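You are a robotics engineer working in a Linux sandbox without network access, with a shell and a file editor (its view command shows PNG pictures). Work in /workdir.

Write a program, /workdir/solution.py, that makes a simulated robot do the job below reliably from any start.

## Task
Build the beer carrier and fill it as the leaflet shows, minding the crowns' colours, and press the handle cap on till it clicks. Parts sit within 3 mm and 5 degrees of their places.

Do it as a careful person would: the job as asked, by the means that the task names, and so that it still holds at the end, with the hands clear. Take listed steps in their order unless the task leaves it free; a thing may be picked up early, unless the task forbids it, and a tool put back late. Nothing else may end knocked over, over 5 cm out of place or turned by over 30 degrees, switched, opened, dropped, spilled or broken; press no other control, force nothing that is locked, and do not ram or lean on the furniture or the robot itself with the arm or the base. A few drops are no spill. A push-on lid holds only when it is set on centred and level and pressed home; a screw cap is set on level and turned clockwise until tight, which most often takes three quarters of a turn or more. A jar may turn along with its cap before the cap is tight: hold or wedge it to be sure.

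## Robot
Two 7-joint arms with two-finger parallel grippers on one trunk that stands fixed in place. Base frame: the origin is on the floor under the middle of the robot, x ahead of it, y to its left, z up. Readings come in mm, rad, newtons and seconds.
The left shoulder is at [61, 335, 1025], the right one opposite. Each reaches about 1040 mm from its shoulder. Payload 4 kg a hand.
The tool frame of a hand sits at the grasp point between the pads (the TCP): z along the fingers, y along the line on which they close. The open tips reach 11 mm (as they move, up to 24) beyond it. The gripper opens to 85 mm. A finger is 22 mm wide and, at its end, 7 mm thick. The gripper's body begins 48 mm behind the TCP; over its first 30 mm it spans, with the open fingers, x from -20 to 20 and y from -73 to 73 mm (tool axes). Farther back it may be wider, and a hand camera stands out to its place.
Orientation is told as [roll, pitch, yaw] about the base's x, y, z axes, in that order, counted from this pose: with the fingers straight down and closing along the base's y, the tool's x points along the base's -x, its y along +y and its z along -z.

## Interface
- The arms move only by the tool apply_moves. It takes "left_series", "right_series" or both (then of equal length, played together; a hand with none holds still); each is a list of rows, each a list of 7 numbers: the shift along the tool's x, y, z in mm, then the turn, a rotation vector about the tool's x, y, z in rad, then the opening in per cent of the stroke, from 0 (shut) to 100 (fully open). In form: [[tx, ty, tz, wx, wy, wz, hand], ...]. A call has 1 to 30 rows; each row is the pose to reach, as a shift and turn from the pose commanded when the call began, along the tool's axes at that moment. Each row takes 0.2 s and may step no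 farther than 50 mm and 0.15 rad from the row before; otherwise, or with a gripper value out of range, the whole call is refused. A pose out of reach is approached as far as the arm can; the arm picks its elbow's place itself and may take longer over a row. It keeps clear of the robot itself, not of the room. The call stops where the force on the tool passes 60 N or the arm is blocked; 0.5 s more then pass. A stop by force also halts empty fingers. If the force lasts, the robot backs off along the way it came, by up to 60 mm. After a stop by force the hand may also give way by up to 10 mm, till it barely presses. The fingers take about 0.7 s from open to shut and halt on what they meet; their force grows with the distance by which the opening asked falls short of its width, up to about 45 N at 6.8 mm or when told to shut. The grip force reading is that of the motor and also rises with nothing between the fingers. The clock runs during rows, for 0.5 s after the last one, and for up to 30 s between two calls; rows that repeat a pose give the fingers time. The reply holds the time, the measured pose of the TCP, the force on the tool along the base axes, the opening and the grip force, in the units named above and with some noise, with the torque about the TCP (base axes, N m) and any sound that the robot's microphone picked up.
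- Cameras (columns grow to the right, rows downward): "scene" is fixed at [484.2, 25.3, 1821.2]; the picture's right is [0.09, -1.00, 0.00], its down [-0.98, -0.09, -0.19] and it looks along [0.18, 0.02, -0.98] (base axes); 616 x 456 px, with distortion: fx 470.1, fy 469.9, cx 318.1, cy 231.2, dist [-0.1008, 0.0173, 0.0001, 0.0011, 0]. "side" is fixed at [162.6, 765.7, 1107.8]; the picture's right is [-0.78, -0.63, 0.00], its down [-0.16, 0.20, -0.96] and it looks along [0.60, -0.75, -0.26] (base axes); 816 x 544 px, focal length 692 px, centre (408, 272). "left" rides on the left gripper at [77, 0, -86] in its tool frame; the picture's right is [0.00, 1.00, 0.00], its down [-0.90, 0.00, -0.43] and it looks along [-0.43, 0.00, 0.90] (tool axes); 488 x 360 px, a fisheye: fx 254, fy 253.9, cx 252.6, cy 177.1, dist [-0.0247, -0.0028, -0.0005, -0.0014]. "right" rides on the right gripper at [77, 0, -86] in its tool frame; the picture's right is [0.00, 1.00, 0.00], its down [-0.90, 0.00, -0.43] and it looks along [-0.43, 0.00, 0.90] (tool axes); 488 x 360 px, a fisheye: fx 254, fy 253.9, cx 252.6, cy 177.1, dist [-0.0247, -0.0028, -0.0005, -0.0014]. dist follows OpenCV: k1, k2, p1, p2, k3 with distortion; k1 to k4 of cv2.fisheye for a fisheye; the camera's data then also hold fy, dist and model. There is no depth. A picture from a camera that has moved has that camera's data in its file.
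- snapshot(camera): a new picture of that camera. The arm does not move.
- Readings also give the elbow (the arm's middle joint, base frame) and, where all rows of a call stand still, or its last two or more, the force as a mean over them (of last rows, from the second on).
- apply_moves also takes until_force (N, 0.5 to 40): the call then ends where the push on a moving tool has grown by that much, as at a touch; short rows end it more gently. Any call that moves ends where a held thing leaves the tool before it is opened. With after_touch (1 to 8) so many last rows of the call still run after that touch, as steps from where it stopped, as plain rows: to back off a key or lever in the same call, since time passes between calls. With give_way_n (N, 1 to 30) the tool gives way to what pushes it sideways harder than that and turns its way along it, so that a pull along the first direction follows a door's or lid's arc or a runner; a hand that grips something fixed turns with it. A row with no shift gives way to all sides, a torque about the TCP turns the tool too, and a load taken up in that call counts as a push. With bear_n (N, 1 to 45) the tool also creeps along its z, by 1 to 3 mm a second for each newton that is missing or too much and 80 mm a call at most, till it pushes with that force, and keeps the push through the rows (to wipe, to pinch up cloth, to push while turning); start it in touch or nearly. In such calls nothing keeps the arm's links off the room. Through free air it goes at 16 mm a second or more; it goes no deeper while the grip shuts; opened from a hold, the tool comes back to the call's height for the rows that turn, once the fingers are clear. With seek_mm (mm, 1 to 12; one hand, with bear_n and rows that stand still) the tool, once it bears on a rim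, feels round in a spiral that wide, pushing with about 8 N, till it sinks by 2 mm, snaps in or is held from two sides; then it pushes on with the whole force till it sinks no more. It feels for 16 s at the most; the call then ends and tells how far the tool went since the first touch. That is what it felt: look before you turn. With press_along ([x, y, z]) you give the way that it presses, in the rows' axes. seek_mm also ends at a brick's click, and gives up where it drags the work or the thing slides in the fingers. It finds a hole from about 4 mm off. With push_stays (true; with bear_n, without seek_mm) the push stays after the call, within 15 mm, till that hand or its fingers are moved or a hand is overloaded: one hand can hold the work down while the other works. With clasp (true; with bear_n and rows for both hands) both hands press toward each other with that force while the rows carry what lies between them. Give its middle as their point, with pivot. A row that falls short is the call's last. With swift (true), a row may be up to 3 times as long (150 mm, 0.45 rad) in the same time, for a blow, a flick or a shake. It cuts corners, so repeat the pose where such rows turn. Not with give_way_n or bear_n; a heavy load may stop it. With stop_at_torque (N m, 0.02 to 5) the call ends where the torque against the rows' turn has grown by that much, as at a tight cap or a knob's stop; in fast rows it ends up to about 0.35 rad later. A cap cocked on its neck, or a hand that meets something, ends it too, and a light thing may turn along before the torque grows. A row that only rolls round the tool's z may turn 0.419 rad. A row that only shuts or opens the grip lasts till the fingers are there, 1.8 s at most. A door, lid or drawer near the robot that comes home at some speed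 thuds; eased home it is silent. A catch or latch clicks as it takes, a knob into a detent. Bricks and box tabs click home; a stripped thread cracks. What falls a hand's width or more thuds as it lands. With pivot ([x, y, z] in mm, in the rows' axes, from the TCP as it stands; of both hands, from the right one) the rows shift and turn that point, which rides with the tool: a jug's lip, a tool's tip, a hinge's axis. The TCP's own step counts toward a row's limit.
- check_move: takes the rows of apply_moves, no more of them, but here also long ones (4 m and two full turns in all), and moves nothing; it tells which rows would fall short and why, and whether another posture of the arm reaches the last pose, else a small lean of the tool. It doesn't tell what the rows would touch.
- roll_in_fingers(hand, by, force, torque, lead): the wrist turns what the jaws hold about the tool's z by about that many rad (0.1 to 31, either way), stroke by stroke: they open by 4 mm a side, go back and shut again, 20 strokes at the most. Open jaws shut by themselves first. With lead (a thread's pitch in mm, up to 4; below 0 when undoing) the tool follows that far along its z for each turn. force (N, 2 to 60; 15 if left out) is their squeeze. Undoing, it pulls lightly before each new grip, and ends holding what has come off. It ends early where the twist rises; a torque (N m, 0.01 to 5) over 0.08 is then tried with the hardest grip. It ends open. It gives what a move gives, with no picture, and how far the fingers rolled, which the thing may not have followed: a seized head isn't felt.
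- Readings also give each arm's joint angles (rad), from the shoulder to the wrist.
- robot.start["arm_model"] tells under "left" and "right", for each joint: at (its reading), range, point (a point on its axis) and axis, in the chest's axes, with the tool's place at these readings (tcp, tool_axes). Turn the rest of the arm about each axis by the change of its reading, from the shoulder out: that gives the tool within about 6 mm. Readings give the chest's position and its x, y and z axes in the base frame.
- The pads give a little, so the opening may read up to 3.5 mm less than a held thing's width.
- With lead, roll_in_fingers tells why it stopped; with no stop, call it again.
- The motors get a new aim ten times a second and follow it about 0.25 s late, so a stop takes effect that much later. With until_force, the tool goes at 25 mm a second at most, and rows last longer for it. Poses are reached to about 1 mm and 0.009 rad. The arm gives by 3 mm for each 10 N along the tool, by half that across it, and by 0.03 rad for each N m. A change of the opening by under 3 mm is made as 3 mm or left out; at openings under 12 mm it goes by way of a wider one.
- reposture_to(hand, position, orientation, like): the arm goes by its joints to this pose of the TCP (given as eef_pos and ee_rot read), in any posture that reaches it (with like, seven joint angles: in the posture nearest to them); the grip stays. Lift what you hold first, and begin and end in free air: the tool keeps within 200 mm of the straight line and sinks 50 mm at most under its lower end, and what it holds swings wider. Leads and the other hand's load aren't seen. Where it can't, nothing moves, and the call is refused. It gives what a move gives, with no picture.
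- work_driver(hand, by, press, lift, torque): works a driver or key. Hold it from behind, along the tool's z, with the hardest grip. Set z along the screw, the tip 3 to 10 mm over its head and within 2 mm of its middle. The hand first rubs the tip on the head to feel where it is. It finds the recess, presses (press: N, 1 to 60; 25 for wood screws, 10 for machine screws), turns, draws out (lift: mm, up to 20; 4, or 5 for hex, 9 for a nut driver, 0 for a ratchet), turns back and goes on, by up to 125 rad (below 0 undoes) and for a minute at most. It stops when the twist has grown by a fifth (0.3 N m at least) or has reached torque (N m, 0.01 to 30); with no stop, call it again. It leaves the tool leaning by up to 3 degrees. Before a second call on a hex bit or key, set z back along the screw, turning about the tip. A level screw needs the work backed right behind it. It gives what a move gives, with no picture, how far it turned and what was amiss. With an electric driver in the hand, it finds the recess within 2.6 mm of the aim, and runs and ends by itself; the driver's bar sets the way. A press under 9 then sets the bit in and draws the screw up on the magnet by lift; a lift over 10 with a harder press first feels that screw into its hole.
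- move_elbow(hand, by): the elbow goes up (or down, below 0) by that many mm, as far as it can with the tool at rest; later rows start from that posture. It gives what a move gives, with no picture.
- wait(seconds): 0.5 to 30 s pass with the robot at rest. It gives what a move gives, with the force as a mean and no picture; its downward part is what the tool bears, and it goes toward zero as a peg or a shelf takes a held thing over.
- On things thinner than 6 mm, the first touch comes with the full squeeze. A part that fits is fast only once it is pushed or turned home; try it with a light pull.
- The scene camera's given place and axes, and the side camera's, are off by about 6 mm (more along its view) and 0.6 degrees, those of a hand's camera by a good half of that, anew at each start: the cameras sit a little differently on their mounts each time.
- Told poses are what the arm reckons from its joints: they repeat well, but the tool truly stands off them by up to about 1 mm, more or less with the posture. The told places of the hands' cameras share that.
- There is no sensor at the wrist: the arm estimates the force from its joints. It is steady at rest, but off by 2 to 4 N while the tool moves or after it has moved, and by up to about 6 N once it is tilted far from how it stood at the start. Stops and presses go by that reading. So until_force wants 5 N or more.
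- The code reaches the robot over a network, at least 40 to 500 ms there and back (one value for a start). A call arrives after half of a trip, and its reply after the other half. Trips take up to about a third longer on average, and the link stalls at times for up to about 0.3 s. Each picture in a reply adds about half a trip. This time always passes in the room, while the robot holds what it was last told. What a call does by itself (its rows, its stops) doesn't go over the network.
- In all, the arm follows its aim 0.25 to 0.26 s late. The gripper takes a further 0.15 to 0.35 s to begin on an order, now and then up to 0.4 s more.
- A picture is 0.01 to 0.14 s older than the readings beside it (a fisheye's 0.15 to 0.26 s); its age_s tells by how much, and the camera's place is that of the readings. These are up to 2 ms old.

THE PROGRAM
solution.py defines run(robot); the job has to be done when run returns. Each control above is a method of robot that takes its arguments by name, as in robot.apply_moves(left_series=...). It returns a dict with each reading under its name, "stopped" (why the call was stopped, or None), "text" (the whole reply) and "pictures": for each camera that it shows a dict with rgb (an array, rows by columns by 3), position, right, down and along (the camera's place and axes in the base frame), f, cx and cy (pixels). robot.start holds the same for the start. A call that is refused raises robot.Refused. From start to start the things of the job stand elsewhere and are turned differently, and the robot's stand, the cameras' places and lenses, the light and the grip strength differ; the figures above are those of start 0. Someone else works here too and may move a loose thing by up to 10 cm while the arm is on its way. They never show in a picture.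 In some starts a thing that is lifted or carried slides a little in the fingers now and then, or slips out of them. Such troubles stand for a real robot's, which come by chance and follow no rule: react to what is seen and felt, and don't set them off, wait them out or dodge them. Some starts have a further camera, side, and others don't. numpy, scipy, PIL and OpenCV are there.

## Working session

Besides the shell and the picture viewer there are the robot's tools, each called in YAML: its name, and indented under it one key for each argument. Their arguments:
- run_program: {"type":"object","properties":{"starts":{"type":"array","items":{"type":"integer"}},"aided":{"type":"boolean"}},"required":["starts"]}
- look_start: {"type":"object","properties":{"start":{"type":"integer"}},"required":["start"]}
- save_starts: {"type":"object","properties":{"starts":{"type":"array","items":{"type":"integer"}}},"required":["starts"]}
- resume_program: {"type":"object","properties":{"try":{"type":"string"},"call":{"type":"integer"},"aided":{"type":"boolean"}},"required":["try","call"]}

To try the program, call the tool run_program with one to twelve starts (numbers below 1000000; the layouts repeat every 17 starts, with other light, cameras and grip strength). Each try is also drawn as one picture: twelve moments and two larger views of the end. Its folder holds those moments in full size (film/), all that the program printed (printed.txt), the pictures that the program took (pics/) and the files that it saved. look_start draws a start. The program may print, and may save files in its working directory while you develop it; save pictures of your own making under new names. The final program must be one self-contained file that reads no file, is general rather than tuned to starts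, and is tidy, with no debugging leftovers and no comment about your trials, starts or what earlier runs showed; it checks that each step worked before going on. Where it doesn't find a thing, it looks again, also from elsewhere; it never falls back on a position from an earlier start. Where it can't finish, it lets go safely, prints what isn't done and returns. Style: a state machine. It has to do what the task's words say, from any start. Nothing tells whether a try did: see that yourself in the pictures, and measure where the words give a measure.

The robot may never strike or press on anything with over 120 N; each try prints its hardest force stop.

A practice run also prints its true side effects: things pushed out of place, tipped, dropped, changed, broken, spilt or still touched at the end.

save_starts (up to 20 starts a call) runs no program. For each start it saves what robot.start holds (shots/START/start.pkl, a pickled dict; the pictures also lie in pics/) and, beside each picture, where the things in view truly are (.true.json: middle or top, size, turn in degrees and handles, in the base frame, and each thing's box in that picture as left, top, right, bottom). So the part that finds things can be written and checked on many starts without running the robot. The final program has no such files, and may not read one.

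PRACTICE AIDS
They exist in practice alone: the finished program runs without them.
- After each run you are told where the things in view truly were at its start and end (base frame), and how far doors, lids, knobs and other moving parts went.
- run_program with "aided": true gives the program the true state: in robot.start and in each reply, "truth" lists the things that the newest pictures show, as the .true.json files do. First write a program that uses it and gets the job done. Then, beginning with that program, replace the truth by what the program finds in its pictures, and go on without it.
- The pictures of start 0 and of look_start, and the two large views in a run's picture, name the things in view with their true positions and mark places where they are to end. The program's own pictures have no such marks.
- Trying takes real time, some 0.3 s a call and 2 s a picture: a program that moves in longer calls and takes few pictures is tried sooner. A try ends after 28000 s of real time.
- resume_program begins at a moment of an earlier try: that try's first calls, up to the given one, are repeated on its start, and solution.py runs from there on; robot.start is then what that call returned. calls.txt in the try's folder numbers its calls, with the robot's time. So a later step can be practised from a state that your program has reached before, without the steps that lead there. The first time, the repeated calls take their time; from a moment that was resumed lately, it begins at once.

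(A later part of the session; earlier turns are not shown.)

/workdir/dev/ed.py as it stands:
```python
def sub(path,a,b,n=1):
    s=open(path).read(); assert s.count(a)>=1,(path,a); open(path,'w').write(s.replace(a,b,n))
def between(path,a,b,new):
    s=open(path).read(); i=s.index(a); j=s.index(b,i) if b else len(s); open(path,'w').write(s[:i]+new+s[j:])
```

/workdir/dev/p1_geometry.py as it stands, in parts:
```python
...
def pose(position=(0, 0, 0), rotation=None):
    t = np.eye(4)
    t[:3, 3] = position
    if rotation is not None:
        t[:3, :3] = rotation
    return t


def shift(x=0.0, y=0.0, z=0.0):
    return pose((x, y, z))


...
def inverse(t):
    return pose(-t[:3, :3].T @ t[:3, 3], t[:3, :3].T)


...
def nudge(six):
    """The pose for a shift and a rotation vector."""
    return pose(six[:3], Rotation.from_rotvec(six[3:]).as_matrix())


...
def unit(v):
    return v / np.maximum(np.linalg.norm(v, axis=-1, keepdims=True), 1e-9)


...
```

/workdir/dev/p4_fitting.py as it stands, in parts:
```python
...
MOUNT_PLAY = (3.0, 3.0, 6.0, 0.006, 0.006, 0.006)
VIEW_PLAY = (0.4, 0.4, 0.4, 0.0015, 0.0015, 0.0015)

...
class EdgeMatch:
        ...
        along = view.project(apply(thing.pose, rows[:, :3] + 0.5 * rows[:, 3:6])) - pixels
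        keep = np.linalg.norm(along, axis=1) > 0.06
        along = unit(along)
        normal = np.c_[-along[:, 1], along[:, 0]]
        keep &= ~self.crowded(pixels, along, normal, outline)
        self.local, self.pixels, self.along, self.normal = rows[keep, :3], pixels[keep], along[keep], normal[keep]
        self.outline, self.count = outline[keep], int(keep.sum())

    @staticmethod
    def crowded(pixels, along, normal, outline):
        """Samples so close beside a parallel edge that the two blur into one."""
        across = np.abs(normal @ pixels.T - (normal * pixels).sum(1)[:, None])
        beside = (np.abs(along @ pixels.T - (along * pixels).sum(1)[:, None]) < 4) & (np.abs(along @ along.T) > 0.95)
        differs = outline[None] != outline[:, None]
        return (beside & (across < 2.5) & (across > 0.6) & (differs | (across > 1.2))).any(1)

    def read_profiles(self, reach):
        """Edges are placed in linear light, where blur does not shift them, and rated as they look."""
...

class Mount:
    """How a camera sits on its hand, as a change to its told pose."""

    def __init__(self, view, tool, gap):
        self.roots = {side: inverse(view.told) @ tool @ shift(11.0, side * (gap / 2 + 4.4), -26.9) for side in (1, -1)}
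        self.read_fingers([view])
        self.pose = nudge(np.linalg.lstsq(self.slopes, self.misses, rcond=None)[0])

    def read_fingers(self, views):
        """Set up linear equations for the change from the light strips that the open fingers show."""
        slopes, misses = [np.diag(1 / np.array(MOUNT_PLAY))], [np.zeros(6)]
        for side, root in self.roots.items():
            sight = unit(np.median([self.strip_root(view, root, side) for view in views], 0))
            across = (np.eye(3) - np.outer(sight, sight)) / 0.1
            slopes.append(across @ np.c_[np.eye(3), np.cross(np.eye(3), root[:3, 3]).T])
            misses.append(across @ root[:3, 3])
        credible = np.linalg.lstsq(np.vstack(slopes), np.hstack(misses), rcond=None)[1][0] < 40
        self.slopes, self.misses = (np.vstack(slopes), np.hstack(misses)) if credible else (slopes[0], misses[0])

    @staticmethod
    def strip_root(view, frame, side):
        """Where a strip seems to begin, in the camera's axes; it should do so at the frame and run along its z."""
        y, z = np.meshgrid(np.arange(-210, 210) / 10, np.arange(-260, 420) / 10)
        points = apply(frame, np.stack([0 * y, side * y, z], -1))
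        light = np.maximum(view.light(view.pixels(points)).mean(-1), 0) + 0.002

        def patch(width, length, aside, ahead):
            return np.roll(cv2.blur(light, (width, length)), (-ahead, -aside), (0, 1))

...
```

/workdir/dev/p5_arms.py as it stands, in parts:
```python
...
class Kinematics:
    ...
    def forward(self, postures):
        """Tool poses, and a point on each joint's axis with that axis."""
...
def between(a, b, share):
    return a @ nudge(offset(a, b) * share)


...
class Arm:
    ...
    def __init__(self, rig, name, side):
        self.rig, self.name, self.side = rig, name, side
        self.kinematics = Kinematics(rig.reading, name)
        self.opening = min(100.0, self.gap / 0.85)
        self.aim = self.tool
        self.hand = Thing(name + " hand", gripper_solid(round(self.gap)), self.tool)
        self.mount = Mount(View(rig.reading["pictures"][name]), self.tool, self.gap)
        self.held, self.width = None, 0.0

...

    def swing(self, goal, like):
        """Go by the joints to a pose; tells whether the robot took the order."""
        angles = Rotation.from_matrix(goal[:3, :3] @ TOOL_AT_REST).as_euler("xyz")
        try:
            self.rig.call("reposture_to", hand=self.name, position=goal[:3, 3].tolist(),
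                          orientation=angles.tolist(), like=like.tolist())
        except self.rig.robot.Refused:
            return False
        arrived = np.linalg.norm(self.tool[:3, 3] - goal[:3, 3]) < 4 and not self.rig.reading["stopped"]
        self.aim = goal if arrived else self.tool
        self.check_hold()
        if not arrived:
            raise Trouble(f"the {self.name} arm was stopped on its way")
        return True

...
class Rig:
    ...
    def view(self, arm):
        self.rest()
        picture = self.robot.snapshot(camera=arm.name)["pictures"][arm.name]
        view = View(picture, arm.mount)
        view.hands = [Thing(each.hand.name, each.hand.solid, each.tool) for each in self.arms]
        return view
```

```bash
cd /workdir/dev; python - <<'E'
from ed import *
between('p4_fitting.py','class Mount:','    @staticmethod\n    def strip_root','''class Mount:
    """How a camera sits on its hand, as a change to its told pose."""

    def __init__(self, view, tool):
        self.roots = {side: inverse(view.told) @ tool @ shift(11.0, 47.0 * side, -26.9) for side in (1, -1)}
        self.sightings = {side: [] for side in self.roots}
        self.read_fingers(view)

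    def read_fingers(self, view):
        """Start afresh from the light strips on the open fingers, which give linear equations for the change."""
        slopes, misses = [np.diag(1 / np.array(MOUNT_PLAY))], [np.zeros(6)]
        for side, root in self.roots.items():
            self.sightings[side].append(self.strip_root(view, root, side))
            sight = unit(np.median(self.sightings[side], 0))
            across = (np.eye(3) - np.outer(sight, sight)) / 0.1
            slopes.append(across @ np.c_[np.eye(3), np.cross(np.eye(3), root[:3, 3]).T])
            misses.append(across @ root[:3, 3])
        self.slopes, self.misses = np.vstack(slopes), np.hstack(misses)
        self.pose = nudge(np.linalg.lstsq(self.slopes, self.misses, rcond=None)[0])

''')
sub('p5_arms.py','["pictures"][name]), self.tool, self.gap)','["pictures"][name]), self.tool)')
sub('p4_fitting.py','VIEW_PLAY = (0.4, 0.4, 0.4,','VIEW_PLAY = (0.7, 0.7, 0.7,')
sub('p5_arms.py','''    def swing(self, goal, like):
        """Go by the joints to a pose; tells whether the robot took the order."""''','''    def swing(self, goal, like, halvings=3):
        """Go by the joints to a pose, in smaller parts if the robot refuses the whole; tells whether it went."""''')
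sub('p5_arms.py','''        except self.rig.robot.Refused:
            return False
''','''        except self.rig.robot.Refused:
            middle = (self.posture + like) / 2
            return (halvings > 0 and self.swing(self.kinematics.forward(middle[None])[0][0], middle, halvings - 1)
                    and self.swing(goal, like, halvings - 1))
''')
E
sed -n 1,140p /workdir/runs/008_start2/log.txt | cut -c1-190 | grep -v "repos" | sed -n 1,110p
```

```text
== survey @0 t0 
== set_floor @8 t27 
  #9 apply l t39 [ 480.4  189.8 1045.2] F [1.9, 0.5, -1.0] M [0.02, 0.05, -0.08] gap 50.4 rows 2 [0. 0. 0.]  
  FIT 0012_1 floor moved [-4.5 2.6 -0.0 | -0.0 -0.0 0.0] 0.98/169 cpu 0.1
  #13 apply l t47 [628.8 146.5 770.8] F [2.0, 1.6, -2.3] M [-0.27, 0.25, 0.14] gap 50.4 rows 10 [ 2.6 -4.5 54.6] {'until_force': 12} 
  #14 apply l t49 [629.1 146.6 771. ] F [3.5, 1.3, -2.4] M [-0.12, 0.41, 0.13] gap 30.0 rows 2 [0. 0. 0.]  
  TRUTH #15 carrier floor at [603.0, 29.0, 752.0] off [-81.  -6.  -0.] yaw -90.0 tilt 0
  #15 apply l t52 [566.9 151.4 771. ] F [3.2, 1.0, -2.6] M [-0.02, 0.22, 0.05] gap 30.0 rows 8 [ 14.6 -59.9  -2.5] {'until_force': 25} 
  #16 apply l t53 [566.9 151.5 771. ] F [4.2, 0.5, -1.9] M [-0.01, 0.57, -0.04] gap 50.4 rows 2 [0. 0. 0.]  
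  #17 apply l t54 [567.7 160.6 825.2] F [1.1, 0.0, -3.5] M [0.05, 0.18, 0.01] gap 50.4 rows 3 [  0.   0. -55.]  
  FIT 0019_2 floor moved [-1.3 0.1 -0.0 | -0.0 0.0 0.4] 0.97/178 cpu 0.1
== calibrate @19 t56 
  FIT 0023_3 floor moved [5.7 -6.7 -0.1 | -0.0 0.0 -0.2] 0.97/260 cpu 0.1
  FIT 0027_4 floor moved [2.7 1.2 -0.0 | -0.0 0.0 -0.0] 0.97/234 cpu 0.1
  FIT 0030_5 floor moved [-1.8 4.0 -0.1 | 0.0 0.0 0.0] 0.99/201 cpu 0.1
  FIT 0033_6 floor moved [1.7 -4.0 -0.1 | 0.0 -0.0 -0.1] 0.99/136 cpu 0.1
  #34 apply l t93 [ 369.7  430.1 1099.9] F [1.4, -0.3, -2.4] M [-0.05, 0.27, 0.14] gap 85.1 rows 2 [0. 0. 0.]  
  FIT 0038_7 floor moved [-6.4 4.7 0.0 | 0.0 0.0 0.2] 0.95/251 cpu 0.1
  FIT 0042_8 floor moved [1.8 -0.7 0.1 | -0.0 0.0 -0.1] 0.83/240 cpu 0.1
  FIT 0045_9 floor moved [1.0 -2.8 0.0 | -0.0 0.0 0.0] 0.97/225 cpu 0.1
  FIT 0048_10 floor moved [-0.5 3.7 0.0 | -0.0 0.0 0.1] 1.00/208 cpu 0.1
  mounts [3.4 2.6 1.6 | 0.1 -0.3 -0.0] [-0.6 2.9 -5.4 | -0.1 -0.2 -0.1] floor [603.98  28.79 739.87] rpy [0.   0.08 0.39]
== read_crowns @48 t129 
  FIT 0051_11 mat moved [-1.2 0.3 -0.3 | 0.0 -0.0 -0.1] 0.94/854 cpu 0.9
== choose @51 t135 
  plan right end panel left part 1 grip 1 cost 0.9
== fetch @51 t135 right end panel
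  #52 apply l t138 [ 566.3  240.6 1049. ] F [3.2, 0.6, 0.0] M [-0.07, 0.16, 0.01] gap 21.6 rows 2 [0. 0. 0.]  
  FIT 0055_12 rack moved [-0.7 0.1 -0.0 | 0.0 -0.0 -0.0] 0.94/887 cpu 0.7
  #56 apply l t145 [697.7 418.5 980.5] F [2.6, 0.9, -0.2] M [-0.1, 0.38, 0.15] gap 21.6 rows 9 [-0.6 -0.4 49.8] {'until_force': 12} 
  #57 apply l t147 [697.5 418.4 980.6] F [1.9, 0.9, 0.3] M [-0.13, 0.38, 0.14] gap 9.2 rows 2 [0. 0. 0.]  
  TRUTH #58 end panel at [698.0, 419.0, 918.0] off [ 1.  0. 46.] yaw -1.0 tilt 0
  #58 apply l t149 [ 697.7  419.  1025.7] F [2.7, 0.7, -1.7] M [-0.18, 0.28, 0.03] gap 8.7 rows 6 [ 15.4  -0.1 -42.3] {'until_force': 30} 
== carry @58 t149 right end panel
  TRUTH #60 end panel at [698.0, 419.0, 968.0] off [ 1. -0. 51.] yaw -1.0 tilt 0
  TRUTH #61 end panel at [605.0, -115.0, 927.0] off [ -93. -534.  -40.] yaw 0.0 tilt 0
  TRUTH #62 end panel at [605.0, -114.0, 878.0] off [  0.   1. -49.] yaw 0.0 tilt 0
== align @62 t159 right end panel
  #63 apply r t161 [ 370.  -429.5 1100.1] F [-0.5, -1.3, 0.5] M [0.27, 0.06, -0.04] gap 0.0 rows 2 [0. 0. 0.]  
  FIT 0068_13 floor moved [-0.1 -0.5 0.3 | 0.0 0.0 0.0] 0.96/162 cpu 0.1
  #69 apply r t172 [594.3  28.5 792. ] F [0.5, 0.4, 3.3] M [0.08, 0.55, -0.36] gap 0.0 rows 1 [-15.5  -0.   10.9] {'until_force': 15} 
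  #70 apply r t175 [593.9  29.2 786.7] F [-0.3, -0.5, 3.2] M [0.1, 0.36, -0.13] gap 0.0 rows 9 [-10.6  -0.    7.5] {'until_force': 12} STOP stopped in row 9 (right hand): the force on the to
  FIT 0073_14 floor moved [-0.2 0.5 0.2 | 0.0 0.0 -0.0] 0.93/143 0.98/167 ; end panel moved [-0.1 0.6 -0.4 | 0.2 -0.0 -0.2] 0.98/120 0.98/98 cpu 0.4
  #74 apply l t178 [ 605.4 -114.3  985.6] F [2.2, 0.4, -1.8] M [-0.05, 0.21, 0.11] gap 8.7 rows 1 [ 0.1 -0.4 -0. ] {'until_force': 10} 
  TRUTH #75 end panel at [604.0, -114.0, 864.0] off [ -1.   1. -13.] yaw 0.0 tilt 0
  #75 apply l t179 [ 604.7 -113.7  972. ] F [2.7, -0.6, -2.9] M [0.08, 0.2, 0.21] gap 8.7 rows 3 [-4.4 -0.  12.2] {'until_force': 10} 
== slide_on @75 t179 right end panel
  #76 apply l t180 [ 604.6 -114.   971.6] F [1.0, 0.1, 2.5] M [-0.01, 0.23, 0.19] gap 8.7 rows 5 [-1.5 -0.   4.2] {'until_force': 8} 
  short [ -0.67 -42.51  -0.34]
  #77 apply l t181 [ 604.9 -113.4  971.7] F [1.8, -0.5, -0.4] M [-0.17, 0.15, 0.13] gap 8.7 rows 1 [ 1.1 -1.  -3. ]  
  TRUTH #78 end panel at [605.0, -70.0, 864.0] off [ 1. 44.  0.] yaw 0.0 tilt 1
  #78 apply l t186 [604.8 -68.5 971.6] F [4.2, -2.3, -2.4] M [0.03, 0.28, 0.1] gap 8.7 rows 23 [ -0.1 -45.   -0.2] {'until_force': 10} 
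  short [-0.18  1.68 -0.37]
  #79 apply l t188 [604.9 -71.7 971.4] F [2.5, 1.1, -0.9] M [0.14, 0.23, 0.05] gap 8.7 rows 3 [0. 4. 0.]  
== release @79 t188 right end panel
  #80 apply l t189 [604.9 -71.7 971.5] F [2.7, 1.1, -2.5] M [-0.05, 0.2, 0.0] gap 21.6 rows 2 [0. 0. 0.]  
  #81 apply l t191 [ 589.8  -72.  1014.4] F [2.1, 0.2, -2.1] M [0.12, 0.11, 0.02] gap 21.6 rows 6 [  0.   0. -45.]  
== check @81 t191 right end panel
  FIT 0084_15 floor moved [0.4 0.7 0.0 | 0.0 0.0 -0.1] 0.94/329 0.96/186 cpu 0.3
  placed right end panel [0.4 -1.0 -0.2 | -0.0 -0.1 -0.1] floor [604.03  29.42 740.41] rpy [0.07 0.13 0.26]
== choose @84 t192 
  plan left end panel left part 0 grip 1 cost 0.6
== fetch @84 t192 left end panel
  FIT 0088_16 rack moved [0.2 -0.6 -0.0 | 0.0 0.0 -0.0] 0.93/820 cpu 0.5
  #89 apply l t202 [699.  460.8 980.5] F [1.3, 2.1, -1.1] M [-0.34, 0.07, -0.01] gap 21.6 rows 9 [ 1.   0.3 50.2] {'until_force': 12} 
  #90 apply l t204 [698.8 460.9 980.5] F [1.5, 2.1, -1.0] M [-0.33, 0.11, 0.0] gap 8.7 rows 2 [0. 0. 0.]  
  TRUTH #91 end panel at [699.0, 461.0, 917.0] off [ 0. -0. 45.] yaw -1.0 tilt 0
  #91 apply l t206 [ 698.8  461.1 1024.8] F [0.8, 1.4, -3.8] M [-0.17, -0.04, 0.01] gap 8.7 rows 6 [ 15.4  -0.1 -42.3] {'until_force': 30} 
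== carry @91 t206 left end panel
  TRUTH #92 end panel at [591.0, 317.0, 1018.0] off [-108. -144.  101.] yaw 0.0 tilt 0
  TRUTH #93 end panel at [603.0, 172.0, 928.0] off [  12. -145.  -90.] yaw 0.0 tilt 0
  TRUTH #94 end panel at [603.0, 172.0, 878.0] off [ -0.  -0. -50.] yaw 0.0 tilt 0
== align @94 t212 left end panel
  FIT 0097_17 floor moved [0.0 0.4 0.0 | 0.0 -0.0 0.0] 0.95/232 0.96/186 ; end panel moved [-0.8 0.6 -0.4 | 0.1 0.2 0.5] 1.00/118 0.88/50 cpu 0.5
  #98 apply l t214 [604.6 173.  986. ] F [0.6, -0.3, -2.3] M [0.02, 0.11, 0.09] gap 8.7 rows 1 [ 0.8 -0.9  0.3] {'until_force': 10} 
  TRUTH #99 end panel at [603.0, 173.0, 865.0] off [ -0.   1. -13.] yaw 1.0 tilt 0
  #99 apply l t216 [604.2 173.4 972.9] F [1.1, 1.1, -1.0] M [-0.13, 0.11, -0.04] gap 8.7 rows 3 [-4.4 -0.1 12.2] {'until_force': 10} 
== slide_on @99 t216 left end panel
  #100 apply l t217 [603.9 172.7 972.1] F [-1.0, 0.6, 5.0] M [0.03, 0.13, 0.01] gap 8.7 rows 5 [-1.5 -0.   4.2] {'until_force': 8} 
  short [-0.92 41.97 -0.23]
  #101 apply l t218 [604.8 172.4 972.4] F [0.6, 1.5, 1.3] M [-0.04, 0.21, -0.04] gap 8.7 rows 1 [ 1.1  1.  -3.1]  
  TRUTH #102 end panel at [604.0, 129.0, 864.0] off [  0. -43.  -0.] yaw 1.0 tilt 1
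  #102 apply l t223 [604.4 127.6 972.1] F [2.4, 2.8, -1.0] M [0.14, 0.27, -0.05] gap 8.7 rows 23 [-0.4 45.   0.1] {'until_force': 10} 
  short [-1.34 -1.83 -0.14]
  #103 apply l t224 [604.9 131.5 972.1] F [2.2, 1.0, -0.6] M [-0.07, 0.2, 0.06] gap 8.7 rows 2 [ 0. -4. -0.]  
== release @103 t224 left end panel
  #104 apply l t226 [604.9 131.5 972.2] F [2.4, 0.8, 1.0] M [-0.06, 0.22, 0.06] gap 21.6 rows 2 [0. 0. 0.]  
  #105 apply l t228 [ 589.8  131.5 1015.2] F [2.2, -1.7, -1.5] M [0.22, 0.18, 0.05] gap 21.6 rows 6 [  0.   0. -45.]  
== check @105 t228 left end panel
  FIT 0108_18 floor moved [0.5 -3.2 -0.0 | 0.0 -0.1 0.4] 0.97/468 0.99/209 cpu 0.5
  placed left end panel [0.4 2.2 -0.7 | -0.0 -0.1 0.2] floor [604.56  26.62 740.44] rpy [0.12 0.07 0.68]
== choose @108 t229 
  plan far right peg right part 9 grip 0 cost 2.1
== fetch @108 t229 far right peg
  #109 apply r t231 [592.9  28.6 816.6] F [0.7, -0.8, 1.8] M [0.08, 0.36, -0.18] gap 0.0 rows 2 [ 24.6   0.  -17.2]  
  #110 apply r t232 [593.1  28.5 816.7] F [0.7, -0.7, 1.8] M [0.08, 0.36, -0.19] gap 32.8 rows 2 [0. 0. 0.]  
  FIT 0115_19 mat moved [0.2 0.0 0.1 | -0.0 -0.0 -0.1] 0.89/437 cpu 0.7
  TRUTH #116 stout beer bottle at [718.0, -188.0, 834.0] off [-3.  0.  0.] yaw -143.0 tilt 0
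  #116 apply r t245 [ 624.5 -288.1  797.6] F [0.7, -0.8, 1.0] M [0.04, 0.05, 0.03] gap 32.8 rows 9 [-0.1 -0.1 49.9] {'until_force': 12} 
  #117 apply r t247 [ 624.5 -288.2  797.7] F [0.7, -0.7, 1.1] M [0.05, 0.04, 0.02] gap 22.1 rows 2 [0. 0. 0.]  
  TRUTH #118 locking peg at [626.0, -272.0, 833.0] off [ 0.  0. 61.] yaw -93.0 tilt 1 ; stout beer bottle at [718.0, -188.0, 834.0] off [-3.  0.  0.] yaw -143.0 tilt 0
  #118 apply r t250 [ 624.6 -288.2  857.9] F [-0.1, -2.7, 0.2] M [0.24, 0.02, -0.2] gap 22.1 rows 8 [-28.2  -0.1 -53. ] {'until_force': 30} 
== carry @118 t250 far right peg
  TRUTH #119 locking peg at [577.0, -135.0, 925.0] off [-55.  33. 153.] yaw -90.0 tilt 1 ; stout beer bottle at [718.0, -188.0, 834.0] off [-3.  0.  0.] yaw -143.0 tilt 0
  TRUTH #120 locking peg at [642.0, -89.0, 796.0] off [10. 79. 24.] yaw -90.0 tilt 1 ; stout beer bottle at [718.0, -188.0, 834.0] off [-3.  0.  0.] yaw -143.0 tilt 0
```

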